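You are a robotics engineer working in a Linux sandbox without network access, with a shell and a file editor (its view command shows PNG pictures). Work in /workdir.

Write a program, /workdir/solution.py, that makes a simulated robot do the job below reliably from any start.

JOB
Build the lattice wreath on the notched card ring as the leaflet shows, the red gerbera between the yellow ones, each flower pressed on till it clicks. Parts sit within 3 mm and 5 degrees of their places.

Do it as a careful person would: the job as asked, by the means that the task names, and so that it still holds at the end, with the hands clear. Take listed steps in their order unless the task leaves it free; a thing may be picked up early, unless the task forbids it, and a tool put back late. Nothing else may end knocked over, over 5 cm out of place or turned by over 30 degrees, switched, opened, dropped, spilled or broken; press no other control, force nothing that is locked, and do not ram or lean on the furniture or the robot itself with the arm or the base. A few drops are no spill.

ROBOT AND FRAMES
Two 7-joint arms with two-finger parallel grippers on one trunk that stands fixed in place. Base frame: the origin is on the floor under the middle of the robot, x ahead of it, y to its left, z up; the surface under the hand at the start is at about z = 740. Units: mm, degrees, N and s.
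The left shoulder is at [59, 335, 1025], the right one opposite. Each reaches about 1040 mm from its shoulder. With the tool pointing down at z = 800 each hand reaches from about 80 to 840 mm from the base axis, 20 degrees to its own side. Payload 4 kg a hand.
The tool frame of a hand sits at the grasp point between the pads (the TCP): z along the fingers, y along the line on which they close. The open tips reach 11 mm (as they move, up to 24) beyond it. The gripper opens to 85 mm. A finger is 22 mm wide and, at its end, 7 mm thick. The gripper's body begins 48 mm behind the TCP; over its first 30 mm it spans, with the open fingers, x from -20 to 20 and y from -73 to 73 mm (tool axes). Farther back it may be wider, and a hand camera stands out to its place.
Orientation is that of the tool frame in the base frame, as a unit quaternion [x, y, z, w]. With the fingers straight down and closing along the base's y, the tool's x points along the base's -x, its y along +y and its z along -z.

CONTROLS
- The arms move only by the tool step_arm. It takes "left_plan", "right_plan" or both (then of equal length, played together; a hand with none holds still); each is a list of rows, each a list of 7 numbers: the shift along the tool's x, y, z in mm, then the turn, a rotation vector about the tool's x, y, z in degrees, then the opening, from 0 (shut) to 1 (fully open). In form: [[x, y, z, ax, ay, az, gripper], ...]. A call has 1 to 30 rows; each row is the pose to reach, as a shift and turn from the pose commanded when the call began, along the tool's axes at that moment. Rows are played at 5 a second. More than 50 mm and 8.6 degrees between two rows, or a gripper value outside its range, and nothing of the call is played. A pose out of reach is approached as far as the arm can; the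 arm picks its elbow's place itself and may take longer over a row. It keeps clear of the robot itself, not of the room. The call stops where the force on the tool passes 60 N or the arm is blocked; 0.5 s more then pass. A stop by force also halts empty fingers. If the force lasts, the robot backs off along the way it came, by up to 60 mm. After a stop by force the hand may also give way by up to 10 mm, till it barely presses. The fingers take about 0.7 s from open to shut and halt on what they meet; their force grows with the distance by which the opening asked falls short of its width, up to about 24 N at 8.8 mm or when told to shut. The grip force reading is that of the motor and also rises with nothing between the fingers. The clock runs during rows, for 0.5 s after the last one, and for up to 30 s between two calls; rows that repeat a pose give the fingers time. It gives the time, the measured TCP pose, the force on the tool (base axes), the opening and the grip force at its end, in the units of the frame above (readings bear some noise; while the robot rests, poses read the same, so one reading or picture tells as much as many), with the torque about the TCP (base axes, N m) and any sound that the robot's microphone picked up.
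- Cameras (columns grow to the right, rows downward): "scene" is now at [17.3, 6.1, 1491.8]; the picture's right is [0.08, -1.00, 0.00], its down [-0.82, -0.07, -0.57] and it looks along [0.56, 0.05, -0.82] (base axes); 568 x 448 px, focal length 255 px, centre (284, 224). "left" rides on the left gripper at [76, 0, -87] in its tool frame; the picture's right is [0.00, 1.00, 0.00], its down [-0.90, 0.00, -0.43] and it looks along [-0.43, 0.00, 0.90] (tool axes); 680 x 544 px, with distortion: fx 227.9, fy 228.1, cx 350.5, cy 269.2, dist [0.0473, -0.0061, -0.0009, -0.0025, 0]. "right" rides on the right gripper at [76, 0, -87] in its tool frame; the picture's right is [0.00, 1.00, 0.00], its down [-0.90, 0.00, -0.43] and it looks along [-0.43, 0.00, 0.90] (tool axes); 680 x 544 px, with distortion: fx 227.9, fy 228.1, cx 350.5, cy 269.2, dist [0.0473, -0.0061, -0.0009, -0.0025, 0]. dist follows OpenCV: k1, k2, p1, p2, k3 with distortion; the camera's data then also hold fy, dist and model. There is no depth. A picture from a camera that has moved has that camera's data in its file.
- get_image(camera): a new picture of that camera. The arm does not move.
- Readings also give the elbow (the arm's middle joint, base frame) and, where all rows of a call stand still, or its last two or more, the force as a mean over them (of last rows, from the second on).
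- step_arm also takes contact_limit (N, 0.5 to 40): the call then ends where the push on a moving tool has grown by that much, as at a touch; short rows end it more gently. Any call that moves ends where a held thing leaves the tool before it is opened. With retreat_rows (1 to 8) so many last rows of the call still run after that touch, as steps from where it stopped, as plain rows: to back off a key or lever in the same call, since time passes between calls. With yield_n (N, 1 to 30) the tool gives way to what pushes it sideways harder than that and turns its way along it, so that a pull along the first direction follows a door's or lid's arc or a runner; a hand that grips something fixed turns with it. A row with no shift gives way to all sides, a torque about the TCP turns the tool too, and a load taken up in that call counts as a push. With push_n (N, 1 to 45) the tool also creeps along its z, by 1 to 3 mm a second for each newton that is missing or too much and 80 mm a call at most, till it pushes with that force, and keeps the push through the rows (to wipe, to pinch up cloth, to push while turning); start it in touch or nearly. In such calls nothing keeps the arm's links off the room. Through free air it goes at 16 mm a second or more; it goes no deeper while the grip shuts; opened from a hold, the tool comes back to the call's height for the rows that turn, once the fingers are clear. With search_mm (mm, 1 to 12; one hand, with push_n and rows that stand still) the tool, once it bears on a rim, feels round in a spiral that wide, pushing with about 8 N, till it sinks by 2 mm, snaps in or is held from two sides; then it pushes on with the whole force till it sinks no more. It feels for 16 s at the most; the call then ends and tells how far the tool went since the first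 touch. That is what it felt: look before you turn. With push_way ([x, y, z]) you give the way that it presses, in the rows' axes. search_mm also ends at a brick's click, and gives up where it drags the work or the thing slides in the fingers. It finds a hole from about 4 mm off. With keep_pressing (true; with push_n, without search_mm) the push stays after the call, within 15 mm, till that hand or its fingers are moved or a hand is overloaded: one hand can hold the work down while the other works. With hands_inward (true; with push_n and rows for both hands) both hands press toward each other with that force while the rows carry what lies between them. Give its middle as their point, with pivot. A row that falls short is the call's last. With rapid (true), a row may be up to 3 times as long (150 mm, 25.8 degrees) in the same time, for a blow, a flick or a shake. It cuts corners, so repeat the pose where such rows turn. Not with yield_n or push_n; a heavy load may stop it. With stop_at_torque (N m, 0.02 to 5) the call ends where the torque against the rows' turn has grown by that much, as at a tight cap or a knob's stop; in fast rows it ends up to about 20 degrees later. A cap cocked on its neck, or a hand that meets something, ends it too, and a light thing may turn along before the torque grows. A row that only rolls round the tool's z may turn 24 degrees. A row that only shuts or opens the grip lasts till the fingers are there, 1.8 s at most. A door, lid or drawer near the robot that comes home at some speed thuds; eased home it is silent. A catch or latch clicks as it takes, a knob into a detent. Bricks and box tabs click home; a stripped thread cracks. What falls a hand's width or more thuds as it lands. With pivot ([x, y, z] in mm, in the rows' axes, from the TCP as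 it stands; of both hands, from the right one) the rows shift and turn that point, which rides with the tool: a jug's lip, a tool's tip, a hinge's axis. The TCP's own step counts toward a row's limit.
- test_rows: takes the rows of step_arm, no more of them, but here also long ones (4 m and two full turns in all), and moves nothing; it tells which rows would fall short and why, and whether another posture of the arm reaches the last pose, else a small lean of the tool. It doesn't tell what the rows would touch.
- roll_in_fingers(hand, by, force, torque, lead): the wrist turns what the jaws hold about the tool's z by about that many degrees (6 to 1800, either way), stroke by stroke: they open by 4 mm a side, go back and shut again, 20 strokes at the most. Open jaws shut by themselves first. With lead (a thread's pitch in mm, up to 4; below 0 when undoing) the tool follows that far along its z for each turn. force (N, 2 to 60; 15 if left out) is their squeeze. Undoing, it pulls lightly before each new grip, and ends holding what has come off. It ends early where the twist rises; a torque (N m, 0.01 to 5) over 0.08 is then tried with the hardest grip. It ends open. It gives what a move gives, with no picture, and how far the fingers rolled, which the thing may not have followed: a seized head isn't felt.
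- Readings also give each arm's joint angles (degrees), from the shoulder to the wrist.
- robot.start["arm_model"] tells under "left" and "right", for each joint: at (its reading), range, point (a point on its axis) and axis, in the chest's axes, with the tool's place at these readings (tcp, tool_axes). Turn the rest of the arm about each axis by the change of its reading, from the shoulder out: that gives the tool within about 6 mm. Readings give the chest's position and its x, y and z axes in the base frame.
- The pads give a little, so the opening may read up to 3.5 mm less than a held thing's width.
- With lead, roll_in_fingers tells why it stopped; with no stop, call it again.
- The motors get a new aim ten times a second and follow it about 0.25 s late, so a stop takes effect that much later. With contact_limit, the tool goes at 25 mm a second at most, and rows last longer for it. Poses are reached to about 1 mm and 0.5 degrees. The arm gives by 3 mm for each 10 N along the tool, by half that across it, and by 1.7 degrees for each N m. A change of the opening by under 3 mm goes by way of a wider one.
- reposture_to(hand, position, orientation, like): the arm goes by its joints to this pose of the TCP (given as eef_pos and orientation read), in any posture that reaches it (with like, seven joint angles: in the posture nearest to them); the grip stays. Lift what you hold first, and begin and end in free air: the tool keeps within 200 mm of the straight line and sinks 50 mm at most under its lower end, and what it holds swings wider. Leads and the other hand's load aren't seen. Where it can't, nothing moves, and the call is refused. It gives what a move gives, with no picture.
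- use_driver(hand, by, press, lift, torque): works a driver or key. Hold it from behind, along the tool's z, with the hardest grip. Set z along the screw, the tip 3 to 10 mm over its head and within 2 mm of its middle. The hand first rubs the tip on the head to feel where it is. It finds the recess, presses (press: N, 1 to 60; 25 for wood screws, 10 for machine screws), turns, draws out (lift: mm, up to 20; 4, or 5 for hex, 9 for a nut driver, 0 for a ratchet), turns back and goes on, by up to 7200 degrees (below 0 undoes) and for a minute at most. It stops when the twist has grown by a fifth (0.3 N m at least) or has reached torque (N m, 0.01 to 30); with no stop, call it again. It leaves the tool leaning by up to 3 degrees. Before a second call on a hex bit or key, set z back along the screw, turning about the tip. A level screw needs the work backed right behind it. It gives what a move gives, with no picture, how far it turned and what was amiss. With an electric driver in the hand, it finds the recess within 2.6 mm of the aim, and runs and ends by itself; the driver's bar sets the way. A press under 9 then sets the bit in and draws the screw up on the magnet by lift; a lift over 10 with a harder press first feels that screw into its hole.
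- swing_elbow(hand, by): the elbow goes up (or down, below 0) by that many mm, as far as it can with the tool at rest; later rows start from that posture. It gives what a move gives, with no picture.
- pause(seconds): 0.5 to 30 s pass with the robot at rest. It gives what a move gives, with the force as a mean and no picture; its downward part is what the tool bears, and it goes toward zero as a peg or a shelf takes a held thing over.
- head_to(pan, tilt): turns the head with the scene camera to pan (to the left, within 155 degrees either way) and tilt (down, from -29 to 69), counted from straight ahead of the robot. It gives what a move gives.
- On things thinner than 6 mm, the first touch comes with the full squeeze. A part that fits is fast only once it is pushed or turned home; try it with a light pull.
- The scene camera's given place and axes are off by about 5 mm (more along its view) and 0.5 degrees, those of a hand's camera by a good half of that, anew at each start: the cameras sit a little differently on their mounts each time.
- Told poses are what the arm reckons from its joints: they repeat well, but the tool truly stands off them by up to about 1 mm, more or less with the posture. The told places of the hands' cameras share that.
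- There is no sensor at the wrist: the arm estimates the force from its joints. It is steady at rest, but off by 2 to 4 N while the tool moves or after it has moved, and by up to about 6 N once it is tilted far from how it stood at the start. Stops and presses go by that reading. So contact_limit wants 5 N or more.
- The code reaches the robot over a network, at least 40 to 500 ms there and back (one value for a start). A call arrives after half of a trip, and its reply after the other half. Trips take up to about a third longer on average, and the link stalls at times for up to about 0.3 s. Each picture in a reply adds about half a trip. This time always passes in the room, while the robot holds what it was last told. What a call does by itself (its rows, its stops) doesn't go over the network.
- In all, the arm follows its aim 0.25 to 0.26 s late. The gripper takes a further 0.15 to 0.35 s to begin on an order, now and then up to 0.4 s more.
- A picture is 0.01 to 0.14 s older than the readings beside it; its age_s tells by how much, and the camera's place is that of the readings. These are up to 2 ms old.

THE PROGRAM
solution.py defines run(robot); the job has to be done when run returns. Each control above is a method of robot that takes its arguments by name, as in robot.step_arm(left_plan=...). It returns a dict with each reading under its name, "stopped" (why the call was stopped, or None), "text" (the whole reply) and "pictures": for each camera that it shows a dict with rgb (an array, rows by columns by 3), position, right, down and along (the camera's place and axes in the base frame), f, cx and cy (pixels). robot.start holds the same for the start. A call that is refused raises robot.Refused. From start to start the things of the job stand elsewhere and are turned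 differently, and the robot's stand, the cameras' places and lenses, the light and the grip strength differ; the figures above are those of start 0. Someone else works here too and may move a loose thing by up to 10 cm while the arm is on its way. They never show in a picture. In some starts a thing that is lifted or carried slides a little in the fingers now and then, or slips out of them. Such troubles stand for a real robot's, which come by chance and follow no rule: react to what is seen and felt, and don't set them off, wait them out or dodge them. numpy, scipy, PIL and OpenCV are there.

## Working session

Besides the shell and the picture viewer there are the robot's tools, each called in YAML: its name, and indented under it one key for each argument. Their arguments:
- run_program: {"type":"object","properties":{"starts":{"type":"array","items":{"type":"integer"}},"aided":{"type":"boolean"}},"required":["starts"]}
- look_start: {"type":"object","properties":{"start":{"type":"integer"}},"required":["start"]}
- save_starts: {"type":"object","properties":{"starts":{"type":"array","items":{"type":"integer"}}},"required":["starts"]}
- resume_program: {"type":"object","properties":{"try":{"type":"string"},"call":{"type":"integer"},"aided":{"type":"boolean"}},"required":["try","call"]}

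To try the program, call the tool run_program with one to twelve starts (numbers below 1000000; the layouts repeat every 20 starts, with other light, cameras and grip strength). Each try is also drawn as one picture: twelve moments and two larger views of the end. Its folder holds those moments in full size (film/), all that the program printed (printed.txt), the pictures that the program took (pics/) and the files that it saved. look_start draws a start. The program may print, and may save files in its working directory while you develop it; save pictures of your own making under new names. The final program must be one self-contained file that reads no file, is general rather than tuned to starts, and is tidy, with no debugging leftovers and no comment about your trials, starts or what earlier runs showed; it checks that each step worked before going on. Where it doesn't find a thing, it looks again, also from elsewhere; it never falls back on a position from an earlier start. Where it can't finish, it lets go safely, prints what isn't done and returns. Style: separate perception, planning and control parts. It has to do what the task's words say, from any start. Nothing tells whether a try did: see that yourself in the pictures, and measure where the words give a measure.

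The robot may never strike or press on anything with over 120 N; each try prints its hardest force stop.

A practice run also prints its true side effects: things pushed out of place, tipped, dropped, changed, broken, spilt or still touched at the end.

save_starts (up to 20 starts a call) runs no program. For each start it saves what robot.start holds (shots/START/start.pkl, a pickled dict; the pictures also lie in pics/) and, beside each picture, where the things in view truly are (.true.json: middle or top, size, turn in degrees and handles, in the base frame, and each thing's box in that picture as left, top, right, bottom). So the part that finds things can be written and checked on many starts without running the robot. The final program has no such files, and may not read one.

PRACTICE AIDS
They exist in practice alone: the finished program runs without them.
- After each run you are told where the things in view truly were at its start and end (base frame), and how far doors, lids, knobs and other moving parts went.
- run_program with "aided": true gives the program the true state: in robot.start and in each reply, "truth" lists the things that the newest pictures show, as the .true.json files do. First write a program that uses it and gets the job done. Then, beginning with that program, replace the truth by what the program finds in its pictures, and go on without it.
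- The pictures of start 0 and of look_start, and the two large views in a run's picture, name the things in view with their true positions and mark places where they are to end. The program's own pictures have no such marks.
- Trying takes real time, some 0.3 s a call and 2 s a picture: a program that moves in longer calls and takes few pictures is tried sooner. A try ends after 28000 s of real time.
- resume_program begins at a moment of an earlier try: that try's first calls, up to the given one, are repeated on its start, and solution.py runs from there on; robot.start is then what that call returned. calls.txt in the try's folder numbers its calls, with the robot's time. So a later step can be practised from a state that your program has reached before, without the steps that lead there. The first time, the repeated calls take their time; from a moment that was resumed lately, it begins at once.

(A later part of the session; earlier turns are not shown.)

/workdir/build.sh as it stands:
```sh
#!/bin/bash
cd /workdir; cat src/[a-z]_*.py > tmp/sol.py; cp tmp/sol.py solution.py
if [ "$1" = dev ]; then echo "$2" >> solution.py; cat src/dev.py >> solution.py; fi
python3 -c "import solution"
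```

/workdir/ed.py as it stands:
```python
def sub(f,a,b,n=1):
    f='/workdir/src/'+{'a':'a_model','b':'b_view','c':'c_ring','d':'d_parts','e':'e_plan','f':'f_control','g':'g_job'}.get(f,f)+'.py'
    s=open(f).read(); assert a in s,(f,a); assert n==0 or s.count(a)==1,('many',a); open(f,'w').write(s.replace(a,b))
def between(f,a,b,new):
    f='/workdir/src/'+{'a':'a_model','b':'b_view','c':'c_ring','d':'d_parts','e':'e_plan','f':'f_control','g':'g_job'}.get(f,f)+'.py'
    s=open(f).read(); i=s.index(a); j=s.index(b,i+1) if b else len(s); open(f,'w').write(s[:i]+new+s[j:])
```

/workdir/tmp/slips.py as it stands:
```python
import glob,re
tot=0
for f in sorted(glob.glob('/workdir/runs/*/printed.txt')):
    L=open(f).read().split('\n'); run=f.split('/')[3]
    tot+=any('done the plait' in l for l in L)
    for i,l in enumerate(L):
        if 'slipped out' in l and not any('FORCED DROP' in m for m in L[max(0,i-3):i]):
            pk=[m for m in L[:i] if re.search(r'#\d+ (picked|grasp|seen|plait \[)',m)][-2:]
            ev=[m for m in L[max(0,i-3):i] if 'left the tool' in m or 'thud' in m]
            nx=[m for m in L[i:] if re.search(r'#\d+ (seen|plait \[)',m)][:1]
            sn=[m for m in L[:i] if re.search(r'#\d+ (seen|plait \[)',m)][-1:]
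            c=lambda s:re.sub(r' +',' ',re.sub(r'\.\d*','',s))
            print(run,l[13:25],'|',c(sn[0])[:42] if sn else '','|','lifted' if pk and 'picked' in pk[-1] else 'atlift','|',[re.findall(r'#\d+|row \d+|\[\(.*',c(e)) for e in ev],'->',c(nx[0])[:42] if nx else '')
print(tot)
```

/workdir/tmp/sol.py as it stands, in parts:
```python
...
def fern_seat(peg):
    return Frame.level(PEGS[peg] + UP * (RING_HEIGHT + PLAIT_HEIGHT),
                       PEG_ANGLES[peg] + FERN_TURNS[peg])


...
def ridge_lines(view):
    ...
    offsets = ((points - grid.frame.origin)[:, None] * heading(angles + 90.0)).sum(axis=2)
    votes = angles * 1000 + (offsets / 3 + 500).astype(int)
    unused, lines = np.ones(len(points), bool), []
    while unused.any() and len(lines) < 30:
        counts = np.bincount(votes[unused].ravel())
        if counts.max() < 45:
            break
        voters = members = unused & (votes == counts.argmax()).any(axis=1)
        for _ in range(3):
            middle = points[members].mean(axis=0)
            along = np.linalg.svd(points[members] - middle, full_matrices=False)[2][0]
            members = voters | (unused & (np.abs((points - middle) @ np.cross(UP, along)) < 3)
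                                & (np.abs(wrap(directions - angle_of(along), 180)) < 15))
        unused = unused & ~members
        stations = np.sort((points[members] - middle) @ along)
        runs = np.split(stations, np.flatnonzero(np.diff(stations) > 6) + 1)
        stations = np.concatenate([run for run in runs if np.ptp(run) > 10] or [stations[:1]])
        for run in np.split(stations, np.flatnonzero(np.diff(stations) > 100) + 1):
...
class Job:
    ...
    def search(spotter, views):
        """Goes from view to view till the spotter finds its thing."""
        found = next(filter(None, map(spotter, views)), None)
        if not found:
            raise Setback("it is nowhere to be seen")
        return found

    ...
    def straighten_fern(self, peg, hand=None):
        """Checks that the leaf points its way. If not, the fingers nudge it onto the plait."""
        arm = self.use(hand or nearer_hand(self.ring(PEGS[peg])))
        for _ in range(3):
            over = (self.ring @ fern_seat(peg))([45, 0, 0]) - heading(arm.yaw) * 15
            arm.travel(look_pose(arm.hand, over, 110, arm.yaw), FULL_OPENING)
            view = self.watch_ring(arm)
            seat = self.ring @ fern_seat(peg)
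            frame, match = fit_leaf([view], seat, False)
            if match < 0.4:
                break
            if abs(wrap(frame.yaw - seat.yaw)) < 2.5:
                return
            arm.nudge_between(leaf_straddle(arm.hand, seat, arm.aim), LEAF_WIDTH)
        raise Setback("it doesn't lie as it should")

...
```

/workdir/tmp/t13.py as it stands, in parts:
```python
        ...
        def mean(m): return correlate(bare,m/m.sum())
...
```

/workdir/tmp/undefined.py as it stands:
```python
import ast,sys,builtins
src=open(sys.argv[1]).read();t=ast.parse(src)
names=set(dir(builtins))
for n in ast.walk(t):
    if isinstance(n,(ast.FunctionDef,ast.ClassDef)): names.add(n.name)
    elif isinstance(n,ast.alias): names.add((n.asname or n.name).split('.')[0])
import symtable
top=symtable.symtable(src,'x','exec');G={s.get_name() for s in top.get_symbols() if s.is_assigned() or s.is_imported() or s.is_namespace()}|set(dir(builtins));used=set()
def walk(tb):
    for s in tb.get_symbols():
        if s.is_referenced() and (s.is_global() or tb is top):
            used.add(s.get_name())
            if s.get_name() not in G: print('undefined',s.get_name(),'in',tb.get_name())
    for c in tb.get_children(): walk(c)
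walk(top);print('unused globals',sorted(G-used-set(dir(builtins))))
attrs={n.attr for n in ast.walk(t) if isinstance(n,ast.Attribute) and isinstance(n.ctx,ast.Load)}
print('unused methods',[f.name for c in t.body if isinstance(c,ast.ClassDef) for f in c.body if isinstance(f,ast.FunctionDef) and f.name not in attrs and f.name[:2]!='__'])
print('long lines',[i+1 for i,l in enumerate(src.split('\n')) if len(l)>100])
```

run_program:
  starts: [116,117,118,119,120,121,122,123,124,125,127,128]
  aided: true

```text
start 116: the program ran to its end; ended at 809 s after 427 calls; force stops 0; side effects: none; picture: runs/029_start116/film.png
truly, at the start (base frame, mm): notched card ring middle [447.0, 50.0, 766.0], turned -90.0 degrees; long lattice stick middle [421.0, -134.0, 757.0], turned -2.0 degrees; long lattice stick middle [420.0, -161.0, 757.0], turned -2.0 degrees; long lattice stick middle [419.0, -188.0, 757.0], turned -2.0 degrees; short lattice stick middle [416.0, -296.0, 757.0], turned -2.0 degrees; short lattice stick middle [657.0, -299.0, 743.0], turned 90.0 degrees; long lattice stick middle [419.0, -215.0, 757.0], turned -2.0 degrees; long lattice stick middle [418.0, -242.0, 757.0], turned -2.0 degrees; long lattice stick middle [417.0, -269.0, 757.0], turned -2.0 degrees; short lattice stick middle [487.0, -485.0, 743.0], turned 8.0 degrees; short lattice stick middle [414.0, -377.0, 757.0], turned -2.0 degrees; bronze plait middle [447.0, 375.0, 747.0], turned -90.0 degrees; fern sprig middle [658.0, 173.0, 744.0], turned -118.0 degrees; fern sprig middle [666.0, 6.0, 744.0], turned -49.0 degrees; fern sprig middle [596.0, -187.0, 744.0], turned -83.0 degrees; fern sprig middle [728.0, -228.0, 744.0], turned -166.0 degrees
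truly, at the end (base frame, mm): notched card ring middle [448.0, 42.0, 766.0], turned -90.0 degrees; long lattice stick middle [448.0, 42.0, 748.0], turned 90.0 degrees; long lattice stick middle [485.0, 42.0, 748.0], turned 90.0 degrees; long lattice stick middle [409.0, 42.0, 748.0], turned 90.0 degrees; short lattice stick middle [372.0, 42.0, 748.0], turned 90.0 degrees; short lattice stick middle [524.0, 42.0, 748.0], turned 90.0 degrees; long lattice stick middle [448.0, 42.0, 755.0], turned 0.0 degrees; long lattice stick middle [448.0, 4.0, 755.0], turned 0.0 degrees; long lattice stick middle [448.0, 80.0, 755.0], turned 0.0 degrees; short lattice stick middle [448.0, -34.0, 755.0], turned 0.0 degrees; short lattice stick middle [447.0, 118.0, 755.0], turned 0.0 degrees; bronze plait middle [448.0, 42.0, 767.0], turned -90.0 degrees; fern sprig middle [420.0, -85.0, 778.0], turned 178.0 degrees; fern sprig middle [318.0, 55.0, 778.0], turned -106.0 degrees; fern sprig middle [434.0, 171.0, 778.0], turned 16.0 degrees; fern sprig middle [575.0, 70.0, 778.0], turned 91.0 degrees

start 117: the program ran to its end; ended at 669 s after 393 calls; force stops 0; side effects: none; picture: runs/029_start117/film.png
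truly, at the start (base frame, mm): notched card ring middle [497.0, 50.0, 766.0], turned -90.0 degrees; long lattice stick middle [488.0, -144.0, 757.0], turned 0.0 degrees; long lattice stick middle [488.0, -170.0, 757.0], turned 0.0 degrees; long lattice stick middle [488.0, -197.0, 757.0], turned 0.0 degrees; short lattice stick middle [569.0, -492.0, 743.0], turned -17.0 degrees; short lattice stick middle [488.0, -332.0, 757.0], turned 0.0 degrees; long lattice stick middle [488.0, -224.0, 757.0], turned 0.0 degrees; long lattice stick middle [488.0, -251.0, 757.0], turned 0.0 degrees; long lattice stick middle [488.0, -278.0, 757.0], turned 0.0 degrees; short lattice stick middle [737.0, -357.0, 746.0], turned -76.0 degrees; short lattice stick middle [488.0, -386.0, 757.0], turned 0.0 degrees; bronze plait middle [497.0, 375.0, 747.0], turned -90.0 degrees; fern sprig middle [730.0, 143.0, 744.0], turned -104.0 degrees; fern sprig middle [731.0, -99.0, 744.0], turned -44.0 degrees; fern sprig middle [732.0, -261.0, 744.0], turned -90.0 degrees; fern sprig middle [651.0, -274.0, 744.0], turned -83.0 degrees
truly, at the end (base frame, mm): notched card ring middle [493.0, 50.0, 766.0], turned -87.0 degrees; long lattice stick middle [492.0, 50.0, 748.0], turned 93.0 degrees; long lattice stick middle [530.0, 52.0, 748.0], turned -87.0 degrees; long lattice stick middle [454.0, 48.0, 748.0], turned 93.0 degrees; short lattice stick middle [488.0, 126.0, 755.0], turned 3.0 degrees; short lattice stick middle [569.0, 53.0, 748.0], turned -87.0 degrees; long lattice stick middle [492.0, 50.0, 755.0], turned 3.0 degrees; long lattice stick middle [494.0, 12.0, 755.0], turned 3.0 degrees; long lattice stick middle [490.0, 88.0, 755.0], turned 3.0 degrees; short lattice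 stick middle [496.0, -26.0, 755.0], turned -177.0 degrees; short lattice stick middle [417.0, 47.0, 748.0], turned 93.0 degrees; bronze plait middle [492.0, 50.0, 767.0], turned -87.0 degrees; fern sprig middle [362.0, 57.0, 778.0], turned -103.0 degrees; fern sprig middle [617.0, 84.0, 778.0], turned 95.0 degrees; fern sprig middle [471.0, -78.0, 778.0], turned -179.0 degrees; fern sprig middle [472.0, 179.0, 778.0], turned 19.0 degrees

start 118: the program ran to its end; ended at 704 s after 395 calls; force stops 0; side effects: none; picture: runs/029_start118/film.png
truly, at the start (base frame, mm): notched card ring middle [497.0, 0.0, 766.0], turned -90.0 degrees; long lattice stick middle [474.0, -184.0, 757.0], turned -3.0 degrees; long lattice stick middle [473.0, -211.0, 757.0], turned -3.0 degrees; long lattice stick middle [471.0, -238.0, 757.0], turned -3.0 degrees; short lattice stick middle [466.0, -346.0, 757.0], turned -3.0 degrees; short lattice stick middle [772.0, -336.0, 747.0], turned 26.0 degrees; long lattice stick middle [470.0, -265.0, 757.0], turned -3.0 degrees; long lattice stick middle [469.0, -292.0, 757.0], turned -3.0 degrees; long lattice stick middle [467.0, -319.0, 757.0], turned -3.0 degrees; short lattice stick middle [487.0, -520.0, 743.0], turned 174.0 degrees; short lattice stick middle [462.0, -427.0, 757.0], turned -3.0 degrees; bronze plait middle [480.0, 351.0, 747.0], turned -92.0 degrees; fern sprig middle [705.0, 169.0, 744.0], turned -82.0 degrees; fern sprig middle [717.0, -20.0, 744.0], turned -66.0 degrees; fern sprig middle [716.0, -192.0, 744.0], turned -177.0 degrees; fern sprig middle [774.0, -326.0, 744.0], turned 80.0 degrees
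truly, at the end (base frame, mm): notched card ring middle [491.0, 3.0, 766.0], turned -88.0 degrees; long lattice stick middle [491.0, 4.0, 748.0], turned 92.0 degrees; long lattice stick middle [529.0, 5.0, 748.0], turned 92.0 degrees; long lattice stick middle [453.0, 2.0, 748.0], turned 92.0 degrees; short lattice stick middle [567.0, 7.0, 748.0], turned 92.0 degrees; short lattice stick middle [487.0, 79.0, 755.0], turned -178.0 degrees; long lattice stick middle [491.0, 3.0, 755.0], turned 2.0 degrees; long lattice stick middle [492.0, -34.0, 755.0], turned 2.0 degrees; long lattice stick middle [489.0, 41.0, 755.0], turned 2.0 degrees; short lattice stick middle [493.0, -72.0, 755.0], turned -178.0 degrees; short lattice stick middle [415.0, 1.0, 748.0], turned 92.0 degrees; bronze plait middle [492.0, 4.0, 767.0], turned -88.0 degrees; fern sprig middle [361.0, 11.0, 778.0], turned -104.0 degrees; fern sprig middle [474.0, 133.0, 778.0], turned 19.0 degrees; fern sprig middle [470.0, -125.0, 778.0], turned -179.0 degrees; fern sprig middle [617.0, 36.0, 778.0], turned 94.0 degrees

start 119: the program ran to its end; ended at 673 s after 434 calls; force stops 0; side effects: none; picture: runs/029_start119/film.png
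truly, at the start (base frame, mm): notched card ring middle [447.0, -50.0, 766.0], turned -90.0 degrees; long lattice stick middle [424.0, -233.0, 757.0], turned -4.0 degrees; long lattice stick middle [422.0, -260.0, 757.0], turned -4.0 degrees; long lattice stick middle [420.0, -287.0, 757.0], turned -4.0 degrees; short lattice stick middle [393.0, -598.0, 743.0], turned 11.0 degrees; short lattice stick middle [708.0, -404.0, 747.0], turned -49.0 degrees; long lattice stick middle [418.0, -314.0, 757.0], turned -4.0 degrees; long lattice stick middle [417.0, -341.0, 757.0], turned -4.0 degrees; long lattice stick middle [415.0, -368.0, 757.0], turned -4.0 degrees; short lattice stick middle [409.0, -449.0, 757.0], turned -4.0 degrees; short lattice stick middle [407.0, -476.0, 757.0], turned -4.0 degrees; bronze plait middle [434.0, 281.0, 747.0], turned -88.0 degrees; fern sprig middle [649.0, 283.0, 744.0], turned 57.0 degrees; fern sprig middle [674.0, -127.0, 744.0], turned -128.0 degrees; fern sprig middle [589.0, -268.0, 744.0], turned -69.0 degrees; fern sprig middle [727.0, -373.0, 744.0], turned 33.0 degrees
truly, at the end (base frame, mm): notched card ring middle [438.0, -50.0, 766.0], turned -90.0 degrees; long lattice stick middle [438.0, -50.0, 748.0], turned 90.0 degrees; long lattice stick middle [476.0, -50.0, 748.0], turned 90.0 degrees; long lattice stick middle [400.0, -49.0, 748.0], turned 90.0 degrees; short lattice stick middle [438.0, -126.0, 755.0], turned 0.0 degrees; short lattice stick middle [514.0, -50.0, 748.0], turned -90.0 degrees; long lattice stick middle [437.0, -50.0, 755.0], turned 0.0 degrees; long lattice stick middle [438.0, -88.0, 755.0], turned 0.0 degrees; long lattice stick middle [437.0, -12.0, 755.0], turned 0.0 degrees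; short lattice stick middle [437.0, 26.0, 755.0], turned 0.0 degrees; short lattice stick middle [362.0, -50.0, 748.0], turned 90.0 degrees; bronze plait middle [438.0, -50.0, 767.0], turned -90.0 degrees; fern sprig middle [563.0, -24.0, 778.0], turned 94.0 degrees; fern sprig middle [309.0, -37.0, 778.0], turned -106.0 degrees; fern sprig middle [425.0, 79.0, 778.0], turned 16.0 degrees; fern sprig middle [410.0, -177.0, 778.0], turned 178.0 degrees

start 120: the program ran to its end; ended at 694 s after 434 calls; force stops 0; side effects: none; picture: runs/029_start120/film.png
truly, at the start (base frame, mm): notched card ring middle [397.0, 50.0, 766.0], turned -90.0 degrees; long lattice stick middle [365.0, -127.0, 757.0], turned 1.0 degrees; long lattice stick middle [366.0, -154.0, 757.0], turned 1.0 degrees; long lattice stick middle [367.0, -181.0, 757.0], turned 1.0 degrees; short lattice stick middle [369.0, -289.0, 757.0], turned 1.0 degrees; short lattice stick middle [635.0, -183.0, 743.0], turned 111.0 degrees; long lattice stick middle [367.0, -208.0, 757.0], turned 1.0 degrees; long lattice stick middle [368.0, -235.0, 757.0], turned 1.0 degrees; long lattice stick middle [368.0, -262.0, 757.0], turned 1.0 degrees; short lattice stick middle [370.0, -343.0, 757.0], turned 1.0 degrees; short lattice stick middle [441.0, -473.0, 743.0], turned 166.0 degrees; bronze plait middle [405.0, 377.0, 747.0], turned -89.0 degrees; fern sprig middle [601.0, 145.0, 744.0], turned 90.0 degrees; fern sprig middle [669.0, -1.0, 744.0], turned -87.0 degrees; fern sprig middle [597.0, -142.0, 749.0], turned -169.0 degrees; fern sprig middle [637.0, -280.0, 744.0], turned 153.0 degrees
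truly, at the end (base frame, mm): notched card ring middle [404.0, 46.0, 766.0], turned -89.0 degrees; long lattice stick middle [404.0, 46.0, 748.0], turned 91.0 degrees; long lattice stick middle [442.0, 47.0, 748.0], turned 91.0 degrees; long lattice stick middle [366.0, 46.0, 748.0], turned 91.0 degrees; short lattice stick middle [328.0, 44.0, 748.0], turned 91.0 degrees; short lattice stick middle [480.0, 47.0, 748.0], turned 91.0 degrees; long lattice stick middle [404.0, 46.0, 755.0], turned -179.0 degrees; long lattice stick middle [405.0, 8.0, 755.0], turned -179.0 degrees; long lattice stick middle [404.0, 84.0, 755.0], turned -179.0 degrees; short lattice stick middle [402.0, 122.0, 755.0], turned 1.0 degrees; short lattice stick middle [406.0, -30.0, 755.0], turned -179.0 degrees; bronze plait middle [405.0, 47.0, 767.0], turned -89.0 degrees; fern sprig middle [530.0, 77.0, 778.0], turned 93.0 degrees; fern sprig middle [380.0, -82.0, 778.0], turned 179.0 degrees; fern sprig middle [388.0, 175.0, 778.0], turned 17.0 degrees; fern sprig middle [273.0, 58.0, 778.0], turned -107.0 degrees

start 121: the program ran to its end; ended at 601 s after 397 calls; force stops 0; side effects: none; picture: runs/029_start121/film.png
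truly, at the start (base frame, mm): notched card ring middle [447.0, -18.0, 766.0], turned -90.0 degrees; long lattice stick middle [429.0, -227.0, 757.0], turned -5.0 degrees; long lattice stick middle [426.0, -254.0, 757.0], turned -5.0 degrees; long lattice stick middle [424.0, -281.0, 757.0], turned -5.0 degrees; short lattice stick middle [414.0, -388.0, 757.0], turned -5.0 degrees; short lattice stick middle [411.0, -415.0, 757.0], turned -5.0 degrees; long lattice stick middle [421.0, -308.0, 757.0], turned -5.0 degrees; long lattice stick middle [419.0, -335.0, 757.0], turned -5.0 degrees; long lattice stick middle [416.0, -362.0, 757.0], turned -5.0 degrees; short lattice stick middle [702.0, -292.0, 743.0], turned -155.0 degrees; short lattice stick middle [624.0, -502.0, 743.0], turned 178.0 degrees; bronze plait middle [428.0, 344.0, 747.0], turned -88.0 degrees; fern sprig middle [651.0, 113.0, 744.0], turned -106.0 degrees; fern sprig middle [651.0, -38.0, 744.0], turned -71.0 degrees; fern sprig middle [720.0, -314.0, 744.0], turned 26.0 degrees; fern sprig middle [630.0, -435.0, 744.0], turned -14.0 degrees
truly, at the end (base frame, mm): notched card ring middle [445.0, -17.0, 766.0], turned -89.0 degrees; long lattice stick middle [445.0, -18.0, 748.0], turned 91.0 degrees; long lattice stick middle [483.0, -17.0, 748.0], turned 91.0 degrees; long lattice stick middle [406.0, -18.0, 748.0], turned 91.0 degrees; short lattice stick middle [369.0, -19.0, 748.0], turned 91.0 degrees; short lattice stick middle [445.0, -93.0, 755.0], turned 1.0 degrees; long lattice stick middle [445.0, -17.0, 755.0], turned 1.0 degrees; long lattice stick middle [445.0, -55.0, 755.0], turned 1.0 degrees; long lattice stick middle [444.0, 20.0, 755.0], turned 1.0 degrees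; short lattice stick middle [520.0, -16.0, 748.0], turned -89.0 degrees; short lattice stick middle [443.0, 58.0, 755.0], turned -179.0 degrees; bronze plait middle [445.0, -17.0, 767.0], turned -89.0 degrees; fern sprig middle [315.0, -6.0, 778.0], turned -106.0 degrees; fern sprig middle [419.0, -144.0, 778.0], turned 179.0 degrees; fern sprig middle [571.0, 12.0, 778.0], turned 93.0 degrees; fern sprig middle [430.0, 111.0, 778.0], turned 17.0 degrees

start 122: the program ran to its end; ended at 664 s after 399 calls; force stops 0; side effects: none; picture: runs/029_start122/film.png
truly, at the start (base frame, mm): notched card ring middle [497.0, 100.0, 766.0], turned -90.0 degrees; long lattice stick middle [479.0, -86.0, 757.0], turned 0.0 degrees; long lattice stick middle [479.0, -113.0, 757.0], turned 0.0 degrees; long lattice stick middle [479.0, -140.0, 757.0], turned 0.0 degrees; short lattice stick middle [478.0, -248.0, 757.0], turned 0.0 degrees; short lattice stick middle [478.0, -275.0, 757.0], turned 0.0 degrees; long lattice stick middle [479.0, -167.0, 757.0], turned 0.0 degrees; long lattice stick middle [478.0, -194.0, 757.0], turned 0.0 degrees; long lattice stick middle [478.0, -221.0, 757.0], turned 0.0 degrees; short lattice stick middle [442.0, -412.0, 743.0], turned -7.0 degrees; short lattice stick middle [815.0, -236.0, 747.0], turned -163.0 degrees; bronze plait middle [483.0, 439.0, 747.0], turned -89.0 degrees; fern sprig middle [688.0, 219.0, 744.0], turned 100.0 degrees; fern sprig middle [718.0, 27.0, 744.0], turned 110.0 degrees; fern sprig middle [701.0, -113.0, 744.0], turned -160.0 degrees; fern sprig middle [753.0, -256.0, 744.0], turned 175.0 degrees
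truly, at the end (base frame, mm): notched card ring middle [496.0, 98.0, 766.0], turned -88.0 degrees; long lattice stick middle [496.0, 98.0, 748.0], turned -88.0 degrees; long lattice stick middle [534.0, 99.0, 748.0], turned -88.0 degrees; long lattice stick middle [458.0, 97.0, 748.0], turned 92.0 degrees; short lattice stick middle [572.0, 100.0, 748.0], turned -88.0 degrees; short lattice stick middle [420.0, 97.0, 748.0], turned 92.0 degrees; long lattice stick middle [497.0, 98.0, 755.0], turned 2.0 degrees; long lattice stick middle [498.0, 61.0, 755.0], turned 2.0 degrees; long lattice stick middle [495.0, 137.0, 755.0], turned -178.0 degrees; short lattice stick middle [498.0, 22.0, 755.0], turned 2.0 degrees; short lattice stick middle [494.0, 174.0, 755.0], turned -178.0 degrees; bronze plait middle [496.0, 98.0, 767.0], turned -88.0 degrees; fern sprig middle [622.0, 130.0, 778.0], turned 94.0 degrees; fern sprig middle [479.0, 226.0, 778.0], turned 17.0 degrees; fern sprig middle [367.0, 108.0, 778.0], turned -104.0 degrees; fern sprig middle [473.0, -30.0, 778.0], turned -180.0 degrees

start 123: the program ran to its end; ended at 650 s after 420 calls; force stops 0; side effects: none; picture: runs/029_start123/film.png
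truly, at the start (base frame, mm): notched card ring middle [486.0, -2.0, 766.0], turned -89.0 degrees; long lattice stick middle [466.0, -184.0, 757.0], turned 1.0 degrees; long lattice stick middle [467.0, -211.0, 757.0], turned 1.0 degrees; long lattice stick middle [467.0, -238.0, 757.0], turned 1.0 degrees; short lattice stick middle [470.0, -346.0, 757.0], turned 1.0 degrees; short lattice stick middle [529.0, -511.0, 743.0], turned 9.0 degrees; long lattice stick middle [468.0, -265.0, 757.0], turned 1.0 degrees; long lattice stick middle [469.0, -292.0, 757.0], turned 1.0 degrees; long lattice stick middle [469.0, -319.0, 757.0], turned 1.0 degrees; short lattice stick middle [706.0, -378.0, 743.0], turned -90.0 degrees; short lattice stick middle [472.0, -427.0, 757.0], turned 1.0 degrees; bronze plait middle [487.0, 345.0, 747.0], turned -87.0 degrees; fern sprig middle [704.0, 138.0, 744.0], turned -86.0 degrees; fern sprig middle [700.0, -19.0, 744.0], turned -94.0 degrees; fern sprig middle [708.0, -159.0, 744.0], turned -120.0 degrees; fern sprig middle [741.0, -339.0, 748.0], turned 32.0 degrees
truly, at the end (base frame, mm): notched card ring middle [487.0, -9.0, 766.0], turned -90.0 degrees; long lattice stick middle [487.0, -9.0, 748.0], turned 90.0 degrees; long lattice stick middle [525.0, -9.0, 748.0], turned 90.0 degrees; long lattice stick middle [449.0, -9.0, 748.0], turned 90.0 degrees; short lattice stick middle [563.0, -8.0, 748.0], turned 90.0 degrees; short lattice stick middle [488.0, -85.0, 755.0], turned 0.0 degrees; long lattice stick middle [488.0, -9.0, 755.0], turned 0.0 degrees; long lattice stick middle [487.0, -47.0, 755.0], turned 0.0 degrees; long lattice stick middle [487.0, 29.0, 755.0], turned 0.0 degrees; short lattice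 stick middle [487.0, 67.0, 755.0], turned 180.0 degrees; short lattice stick middle [411.0, -9.0, 748.0], turned 90.0 degrees; bronze plait middle [487.0, -9.0, 767.0], turned -90.0 degrees; fern sprig middle [358.0, 4.0, 778.0], turned -106.0 degrees; fern sprig middle [460.0, -137.0, 778.0], turned 179.0 degrees; fern sprig middle [474.0, 120.0, 778.0], turned 16.0 degrees; fern sprig middle [614.0, 18.0, 778.0], turned 91.0 degrees

start 124: the program ran to its end; ended at 628 s after 408 calls; force stops 0; side effects: none; picture: runs/029_start124/film.png
truly, at the start (base frame, mm): notched card ring middle [379.0, -57.0, 766.0], turned -88.0 degrees; long lattice stick middle [379.0, -241.0, 757.0], turned 1.0 degrees; long lattice stick middle [380.0, -268.0, 757.0], turned 1.0 degrees; long lattice stick middle [380.0, -295.0, 757.0], turned 1.0 degrees; short lattice stick middle [381.0, -403.0, 757.0], turned 1.0 degrees; short lattice stick middle [385.0, -580.0, 743.0], turned -19.0 degrees; long lattice stick middle [380.0, -322.0, 757.0], turned 1.0 degrees; long lattice stick middle [380.0, -349.0, 757.0], turned 1.0 degrees; long lattice stick middle [381.0, -376.0, 757.0], turned 1.0 degrees; short lattice stick middle [381.0, -457.0, 757.0], turned 1.0 degrees; short lattice stick middle [602.0, -401.0, 746.0], turned 82.0 degrees; bronze plait middle [395.0, 298.0, 747.0], turned -89.0 degrees; fern sprig middle [579.0, -11.0, 744.0], turned -99.0 degrees; fern sprig middle [649.0, -21.0, 744.0], turned 85.0 degrees; fern sprig middle [601.0, -174.0, 744.0], turned 40.0 degrees; fern sprig middle [577.0, -495.0, 744.0], turned 102.0 degrees
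truly, at the end (base frame, mm): notched card ring middle [380.0, -59.0, 766.0], turned -87.0 degrees; long lattice stick middle [380.0, -59.0, 748.0], turned 93.0 degrees; long lattice stick middle [418.0, -57.0, 748.0], turned 93.0 degrees; long lattice stick middle [342.0, -62.0, 748.0], turned 93.0 degrees; short lattice stick middle [304.0, -64.0, 748.0], turned 93.0 degrees; short lattice stick middle [376.0, 17.0, 755.0], turned 4.0 degrees; long lattice stick middle [380.0, -59.0, 755.0], turned 3.0 degrees; long lattice stick middle [382.0, -97.0, 755.0], turned 4.0 degrees; long lattice stick middle [378.0, -21.0, 755.0], turned 3.0 degrees; short lattice stick middle [385.0, -135.0, 755.0], turned 4.0 degrees; short lattice stick middle [456.0, -55.0, 748.0], turned 93.0 degrees; bronze plait middle [380.0, -59.0, 767.0], turned -86.0 degrees; fern sprig middle [361.0, -187.0, 778.0], turned -178.0 degrees; fern sprig middle [251.0, -54.0, 778.0], turned -102.0 degrees; fern sprig middle [504.0, -24.0, 778.0], turned 96.0 degrees; fern sprig middle [359.0, 69.0, 778.0], turned 20.0 degrees

start 125: the program ran to its end; ended at 672 s after 410 calls; force stops 0; side effects: none; picture: runs/029_start125/film.png
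truly, at the start (base frame, mm): notched card ring middle [434.0, 18.0, 766.0], turned -92.0 degrees; long lattice stick middle [441.0, -176.0, 757.0], turned -8.0 degrees; long lattice stick middle [437.0, -203.0, 757.0], turned -8.0 degrees; long lattice stick middle [433.0, -229.0, 757.0], turned -8.0 degrees; short lattice stick middle [419.0, -336.0, 757.0], turned -8.0 degrees; short lattice stick middle [415.0, -363.0, 757.0], turned -8.0 degrees; long lattice stick middle [430.0, -256.0, 757.0], turned -8.0 degrees; long lattice stick middle [426.0, -283.0, 757.0], turned -8.0 degrees; long lattice stick middle [423.0, -310.0, 757.0], turned -8.0 degrees; short lattice stick middle [649.0, -356.0, 747.0], turned 99.0 degrees; short lattice stick middle [383.0, -486.0, 746.0], turned 38.0 degrees; bronze plait middle [460.0, 378.0, 747.0], turned -91.0 degrees; fern sprig middle [653.0, 189.0, 744.0], turned -95.0 degrees; fern sprig middle [630.0, 8.0, 744.0], turned -84.0 degrees; fern sprig middle [735.0, -264.0, 744.0], turned -77.0 degrees; fern sprig middle [636.0, -343.0, 744.0], turned 177.0 degrees
truly, at the end (base frame, mm): notched card ring middle [433.0, 20.0, 766.0], turned -91.0 degrees; long lattice stick middle [433.0, 20.0, 748.0], turned 89.0 degrees; long lattice stick middle [471.0, 19.0, 748.0], turned 89.0 degrees; long lattice stick middle [395.0, 21.0, 748.0], turned 89.0 degrees; short lattice stick middle [509.0, 18.0, 748.0], turned 89.0 degrees; short lattice stick middle [357.0, 22.0, 748.0], turned 88.0 degrees; long lattice stick middle [433.0, 19.0, 755.0], turned -2.0 degrees; long lattice stick middle [432.0, -19.0, 755.0], turned -2.0 degrees; long lattice stick middle [434.0, 58.0, 755.0], turned -2.0 degrees; short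 lattice stick middle [431.0, -56.0, 755.0], turned 178.0 degrees; short lattice stick middle [436.0, 96.0, 755.0], turned 179.0 degrees; bronze plait middle [433.0, 20.0, 767.0], turned -92.0 degrees; fern sprig middle [560.0, 43.0, 778.0], turned 90.0 degrees; fern sprig middle [403.0, -106.0, 778.0], turned 177.0 degrees; fern sprig middle [423.0, 149.0, 778.0], turned 14.0 degrees; fern sprig middle [304.0, 37.0, 778.0], turned -107.0 degrees

start 127: the program ran to its end; ended at 659 s after 416 calls; force stops 0; side effects: none; picture: runs/029_start127/film.png
truly, at the start (base frame, mm): notched card ring middle [397.0, -50.0, 766.0], turned -90.0 degrees; long lattice stick middle [370.0, -226.0, 757.0], turned 2.0 degrees; long lattice stick middle [371.0, -253.0, 757.0], turned 2.0 degrees; long lattice stick middle [372.0, -280.0, 757.0], turned 2.0 degrees; short lattice stick middle [375.0, -387.0, 757.0], turned 2.0 degrees; short lattice stick middle [376.0, -414.0, 757.0], turned 2.0 degrees; long lattice stick middle [373.0, -306.0, 757.0], turned 2.0 degrees; long lattice stick middle [373.0, -333.0, 757.0], turned 2.0 degrees; long lattice stick middle [374.0, -360.0, 757.0], turned 2.0 degrees; short lattice stick middle [687.0, -452.0, 743.0], turned -101.0 degrees; short lattice stick middle [463.0, -603.0, 743.0], turned 176.0 degrees; bronze plait middle [389.0, 308.0, 747.0], turned -90.0 degrees; fern sprig middle [622.0, 18.0, 744.0], turned 13.0 degrees; fern sprig middle [561.0, -345.0, 744.0], turned -87.0 degrees; fern sprig middle [653.0, -311.0, 744.0], turned -103.0 degrees; fern sprig middle [614.0, -486.0, 744.0], turned -16.0 degrees
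truly, at the end (base frame, mm): notched card ring middle [398.0, -56.0, 766.0], turned -88.0 degrees; long lattice stick middle [398.0, -57.0, 748.0], turned 92.0 degrees; long lattice stick middle [436.0, -56.0, 748.0], turned 92.0 degrees; long lattice stick middle [360.0, -58.0, 748.0], turned 92.0 degrees; short lattice stick middle [474.0, -55.0, 748.0], turned 92.0 degrees; short lattice stick middle [322.0, -59.0, 748.0], turned 92.0 degrees; long lattice stick middle [399.0, -57.0, 755.0], turned 2.0 degrees; long lattice stick middle [399.0, -95.0, 755.0], turned 2.0 degrees; long lattice stick middle [397.0, -19.0, 755.0], turned 2.0 degrees; short lattice stick middle [397.0, 19.0, 755.0], turned 2.0 degrees; short lattice stick middle [400.0, -132.0, 755.0], turned -178.0 degrees; bronze plait middle [399.0, -57.0, 767.0], turned -88.0 degrees; fern sprig middle [268.0, -47.0, 778.0], turned -105.0 degrees; fern sprig middle [381.0, 72.0, 778.0], turned 18.0 degrees; fern sprig middle [524.0, -25.0, 778.0], turned 94.0 degrees; fern sprig middle [375.0, -185.0, 778.0], turned -180.0 degrees

start 128: the program ran to its end; ended at 818 s after 465 calls; force stops 0; side effects: none; picture: runs/029_start128/film.png
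truly, at the start (base frame, mm): notched card ring middle [427.0, 84.0, 766.0], turned -89.0 degrees; long lattice stick middle [427.0, -114.0, 757.0], turned 1.0 degrees; long lattice stick middle [427.0, -141.0, 757.0], turned 1.0 degrees; long lattice stick middle [428.0, -168.0, 757.0], turned 1.0 degrees; short lattice stick middle [657.0, -226.0, 746.0], turned -95.0 degrees; short lattice stick middle [431.0, -303.0, 757.0], turned 1.0 degrees; long lattice stick middle [429.0, -195.0, 757.0], turned 1.0 degrees; long lattice stick middle [429.0, -222.0, 757.0], turned 1.0 degrees; long lattice stick middle [430.0, -249.0, 757.0], turned 1.0 degrees; short lattice stick middle [432.0, -330.0, 757.0], turned 1.0 degrees; short lattice stick middle [449.0, -454.0, 746.0], turned 62.0 degrees; bronze plait middle [437.0, 448.0, 747.0], turned -94.0 degrees; fern sprig middle [679.0, 85.0, 744.0], turned -86.0 degrees; fern sprig middle [674.0, -223.0, 751.0], turned -25.0 degrees; fern sprig middle [673.0, -121.0, 745.0], turned 13.0 degrees; fern sprig middle [434.0, -455.0, 752.0], turned -160.0 degrees
truly, at the end (base frame, mm): notched card ring middle [422.0, 88.0, 766.0], turned -86.0 degrees; long lattice stick middle [422.0, 89.0, 748.0], turned 94.0 degrees; long lattice stick middle [460.0, 91.0, 748.0], turned 94.0 degrees; long lattice stick middle [384.0, 87.0, 748.0], turned 94.0 degrees; short lattice stick middle [346.0, 83.0, 748.0], turned -86.0 degrees; short lattice stick middle [498.0, 94.0, 748.0], turned 94.0 degrees; long lattice stick middle [422.0, 88.0, 755.0], turned 4.0 degrees; long lattice stick middle [425.0, 51.0, 755.0], turned 4.0 degrees; long lattice stick middle [419.0, 127.0, 755.0], turned 4.0 degrees; short lattice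 stick middle [427.0, 13.0, 755.0], turned 4.0 degrees; short lattice stick middle [416.0, 164.0, 755.0], turned -176.0 degrees; bronze plait middle [423.0, 89.0, 767.0], turned -86.0 degrees; fern sprig middle [546.0, 124.0, 778.0], turned 96.0 degrees; fern sprig middle [403.0, -40.0, 778.0], turned -178.0 degrees; fern sprig middle [400.0, 217.0, 778.0], turned 20.0 degrees; fern sprig middle [292.0, 93.0, 778.0], turned -102.0 degrees
```

```bash
cd /workdir/tmp && OMP_NUM_THREADS=1 python3 chk.py 029
```

```text
116 built stick 1.1/0 plait 0.0/0 fern 0.9/1 snaps 5 nudges 0 | a fern: it slipped out of the fingers; a fern: it slipped out of the fingers
117 built stick 1.2/0 plait 1.0/0 fern 1.6/0 snaps 5 nudges 0 | 
118 built stick 1.4/0 plait 1.4/0 fern 1.9/1 snaps 5 nudges 1 | 
119 built stick 1.1/0 plait 0.0/0 fern 2.5/2 snaps 5 nudges 1 | 
120 built stick 0.8/0 plait 1.4/0 fern 1.8/2 snaps 5 nudges 0 | 
121 built stick 1.4/0 plait 0.0/0 fern 1.3/1 snaps 5 nudges 0 | 
122 built stick 1.7/0 plait 0.0/0 fern 1.5/1 snaps 5 nudges 0 | 
123 built stick 1.1/0 plait 0.0/0 fern 1.1/1 snaps 5 nudges 0 | a white flower: the fingers closed to 0 mm
124 built stick 1.1/1 plait 0.0/1 fern 1.9/1 snaps 5 nudges 0 | 
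125 built stick 1.7/1 plait 0.0/1 fern 2.2/1 snaps 5 nudges 1 | 
127 built stick 2.0/0 plait 1.4/0 fern 1.3/1 snaps 5 nudges 0 | 
128 built stick 1.7/0 plait 1.4/0 fern 1.1/0 snaps 5 nudges 0 | a fern: it slipped out of the fingers
```

```bash
cd /workdir && grep -h -B1 -A1 NUDGE runs/028_start*/printed.txt runs/029_start*/printed.txt | grep "leaf off" | sed -E 's/ +/ /g' | cut -c1-120; python3 - <<'EOF'
import re,glob,numpy as np
A=[]
for f in glob.glob('/workdir/runs/02[89]_start*/printed.txt'):
    ls=[l for l in open(f) if 'leaf off' in l]
    for i,l in enumerate(ls):
        m=re.search(r'leaf off (\S+) match (\S+) seat yaw (\S+) true-est \[([^]]*)\] yaw (\S+)',l)
        if not m: continue
        off,sy=float(m[1]),float(m[3]);e=np.array(m[4].split(),float);a=np.radians(sy)
        lat=-e[0]*np.sin(a)+e[1]*np.cos(a);lon=e[0]*np.cos(a)+e[1]*np.sin(a)
        A.append((off,np.degrees(lat/46.5),(float(m[5])-sy+180)%360-180,lon,i>=len(ls)-4,float(m[2])))
A=np.array(A);np.set_printoptions(precision=2,suppress=True)
for last in (0,1):
    B=A[A[:,4]==last];print(len(B),'mean',B.mean(0),'sd',B.std(0),'err sd',(B[:,0]-B[:,1]).std(),'max',np.abs(B[:,0]-B[:,1]).max(),'>1.5:',(np.abs(B[:,0])>1.5).mean(),'min match',B[:,5].min())
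EOF
```

```text
 #283 leaf off 2.8 match 0.84 seat yaw 177.6 true-est [-1.09 -2.4 -0.5 ] yaw 179.0 tilt 0
 #290 leaf off 1.2 match 0.83 seat yaw 177.7 true-est [-1.1 -0.04 -0.5 ] yaw 180.0 tilt 0
 #281 leaf off 2.5 match 0.84 seat yaw 179.7 true-est [-0.51 -1.38 -0.5 ] yaw -178.0 tilt 0
 #289 leaf off 1.2 match 0.84 seat yaw 179.8 true-est [-0.84 -0.47 -0.5 ] yaw -178.0 tilt 0
 #380 leaf off -2.8 match 0.71 seat yaw 94.4 true-est [ 1.55 -1.03 -0.5 ] yaw 92.0 tilt 0
 #387 leaf off -1.0 match 0.72 seat yaw 94.4 true-est [ 0.57 -0.87 -0.5 ] yaw 94.0 tilt 0
 #285 leaf off -2.8 match 0.83 seat yaw 92.1 true-est [ 3.87 0.24 -0.5 ] yaw 89.0 tilt 0
 #292 leaf off 1.8 match 0.78 seat yaw 92.1 true-est [-0.18 -0.74 -0.5 ] yaw 94.0 tilt 0
 #252 leaf off -3.8 match 0.80 seat yaw 89.9 true-est [ 2.65 -1.1 -0.5 ] yaw 87.0 tilt 0
 #259 leaf off -0.2 match 0.79 seat yaw 89.9 true-est [-0.28 -1.08 -0.5 ] yaw 90.0 tilt 0
101 mean [-0.12 -0.2  -0.15 -0.    0.    0.82] sd [0.88 1.13 0.87 0.84 0.   0.03] err sd 0.8709580301840238 max 3.320104401705623 >1.5: 0.07920792079207921 min match 0.71
96 mean [-0.04 -0.15 -0.09  0.01  1.    0.75] sd [0.68 0.98 0.67 0.93 0.   0.05] err sd 0.8293968991940279 max 1.9286320564115271 >1.5: 0.03125 min match 0.65
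```

```bash
cd /workdir && cat > /tmp/e1.py <<'EOF'
import sys; sys.path.insert(0,'/workdir')
from ed import *
sub('g','''        for _ in range(3):
            over = (self.ring @ fern_seat(peg))''','''        for tolerance in (1.7, 2.1, 2.5):
            over = (self.ring @ fern_seat(peg))''')
sub('g','''seat.yaw)) < 2.5:''','''seat.yaw)) < tolerance:''')
EOF
python3 /tmp/e1.py; ./build.sh dev "_DROP={'stick':.2,'plait':.3,'flower':.3}"; python3 tmp/slips.py 2>/dev/null | tail -30 | cut -c1-130
```

```text
014_start28 a fern: it s |  #296 seen right fern [ 593 -341 740 ] yaw | lifted | [['#302', 'row 10', '[([584, -239, 848], 0)]']] -
014_start29 a fern: it s |  #264 seen right fern [ 615 -430 740 ] yaw | lifted | [['#270', 'row 14', '[([536, -96, 847], 0)]']] ->
014_start31 a fern: it s |  #254 seen right fern [626 -54 740 ] yaw - | atlift | [] ->  #267 seen right fern [626 -50 740 ] yaw -
014_start31 a fern: it s |  #320 seen right fern [ 599 -404 740 ] yaw | atlift | [] ->  #331 seen right fern [ 598 -403 740 ] yaw
015_start32 a yellow flo |  #737 seen left yellow [468 509 739] yaw - | atlift | [['#741', 'row 4', '[([461, 503, 786], 0)]']] -> 
015_start34 a fern: it s |  #290 seen right fern [ 552 -165 740 ] yaw | atlift | [] ->  #301 seen right fern [ 554 -168 740 ] yaw
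015_start34 a fern: it s |  #340 seen right fern [ 553 -243 740 ] yaw | lifted | [['#346', 'row 12', '[([407, -26, 847], 0)]']] ->
015_start35 a fern: it s |  #257 seen right fern [ 725 -317 740 ] yaw | lifted | [['#263', 'row 15', '[([676, -147, 848], 0)]']] -
015_start43 the plait: i |  #228 plait [487 344 740 ] yaw 3 tilt 0 tr | lifted | [['#244', 'row 5', '[([391, 88, 816], 0)]']] ->  
025_start1013 a fern: it s |  #385 seen left fern [484 603 740 ] yaw -6 | atlift | [] ->  #396 seen left fern [482 605 740 ] yaw -
025_start1013 a fern: it s |  #481 seen right fern [ 576 -187 759] yaw  | lifted | [['#486', 'row 19', '[([556, -317, 848], 0)]']]
025_start1014 a fern: it s |  #413 seen right fern [ 554 -244 740 ] yaw | atlift | [] ->  #424 seen right fern [ 558 -239 741] yaw
025_start1016 a fern: it s |  #392 seen right fern [ 606 -339 740 ] yaw | atlift | [] ->  #403 seen right fern [ 606 -341 740 ] ya
025_start1035 a fern: it s |  #252 seen right fern [ 740 -129 740 ] yaw | atlift | [] ->  #263 seen right fern [ 741 -131 740 ] ya
026_start1001 a fern: it s |  #411 seen right fern [ 624 -155 749 ] yaw | lifted | [['#416', 'row 8', '[([622, -186, 847], 0)]']] 
026_start1005 a fern: it s |  #525 seen right fern [358 33 756] yaw -98 | lifted | [['#530', 'row 16', '[([518, -53, 848], 0)]']] 
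026_start1007 a fern: it s |  #319 seen right fern [597 -45 749 ] yaw 7 | atlift | [] ->  #329 seen right fern [597 -47 749 ] yaw 
026_start1019 a fern: it s |  #287 seen left fern [467 -63 749] yaw -27 | lifted | [['#293', 'row 15', '[([612, 34, 848], 0)]']] -
026_start1019 a fern: it s |  #390 seen right fern [702 -90 740 ] yaw - | atlift | [] ->  #403 seen right fern [706 -86 740 ] yaw 
026_start1019 a fern: it s |  #477 seen left fern [646 -0 734] yaw -115 | lifted | [['#482', 'row 7', '[([636, 115, 847], 0)]']] -
026_start1019 ng the left  |  #701 seen left fern [616 375 740 ] yaw 12 | lifted | [['#707', 'row 7', '[([584, 332, 848], 0)]']] -
027_start80 a fern: it s |  | atlift | [] -> 
027_start80 a fern: it s |  | atlift | [] -> 
028_start104 a fern: it s |  #273 seen right fern [ 587 -541 740 ] yaw | atlift | [] ->  #284 seen right fern [ 586 -545 740 ] yaw
028_start108 a short stic |  #213 seen right fern [ 477 -436 755] yaw  | lifted | [['#218', 'row 15', '[([487, -481, 860], 0)]']] 
028_start112 a fern: it s |  #258 seen left fern [746 124 740 ] yaw 91 | lifted | [['#264', 'row 8', '[([638, 138, 847], 0)]']] ->
029_start116 a fern: it s |  #282 seen right fern [ 773 -217 740 ] yaw | lifted | [['#289', 'row 8', '[([636, -312, 848], 0)]']] -
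029_start116 a fern: it s |  #295 seen right fern [ 647 -301 740 ] yaw | lifted | [['#301', 'row 8', '[([611, -148, 848], 0)]']] -
029_start128 a fern: it s |  #289 seen right fern [ 627 -131 740 ] yaw | lifted | [['#295', 'row 9', '[([521, 0, 847], 0)]']] ->  
85
```

```bash
cd /workdir && ./build.sh dev "_DROP={'stick':.1,'plait':.6,'flower':.15}"; python3 tmp/undefined.py tmp/sol.py; cat tmp/dr.py | head -30
```

```text
unused globals ['Slot', 'run']
unused methods []
long lines []
import glob,re,sys
M=[('FORCED DROP','|D'),('slipped out',''),('in the way','w'),('closed to 0','0'),('closed to','c'),("isn't where it was seen",'?'),('none is to be','N'),("ring isn't",'R'),('ring is nowhere','RR'),('out of reach','O'),("doesn't lie",'L'),("doesn't go",'G'),("doesn't show",'S'),('none lies','T'),('no room','M'),('done a fern',' OK '),('GAVE UP',' FAIL'),('Stopped',' FAIL'),('PUT DOWN','p'),('DRAG','d'),('done a .* flower',' ok '),('Trouble','!')]
for f in sorted(glob.glob(f'/workdir/runs/{sys.argv[1]}*/printed.txt')):
    s='';on=False;prev=''
    for l in open(f):
        on|='done the plait' in l or 'RESUMED' in l
        for k,v in M:
            if on and re.search(k,l):
                if k=='slipped out' and 'FORCED' not in prev: v='s'
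                s+=v+(re.search(r'#(\d+)',l)[1]+':' if v=='|D' else '');break
        prev=l
    print(f.split('/')[3][9:],s)
```

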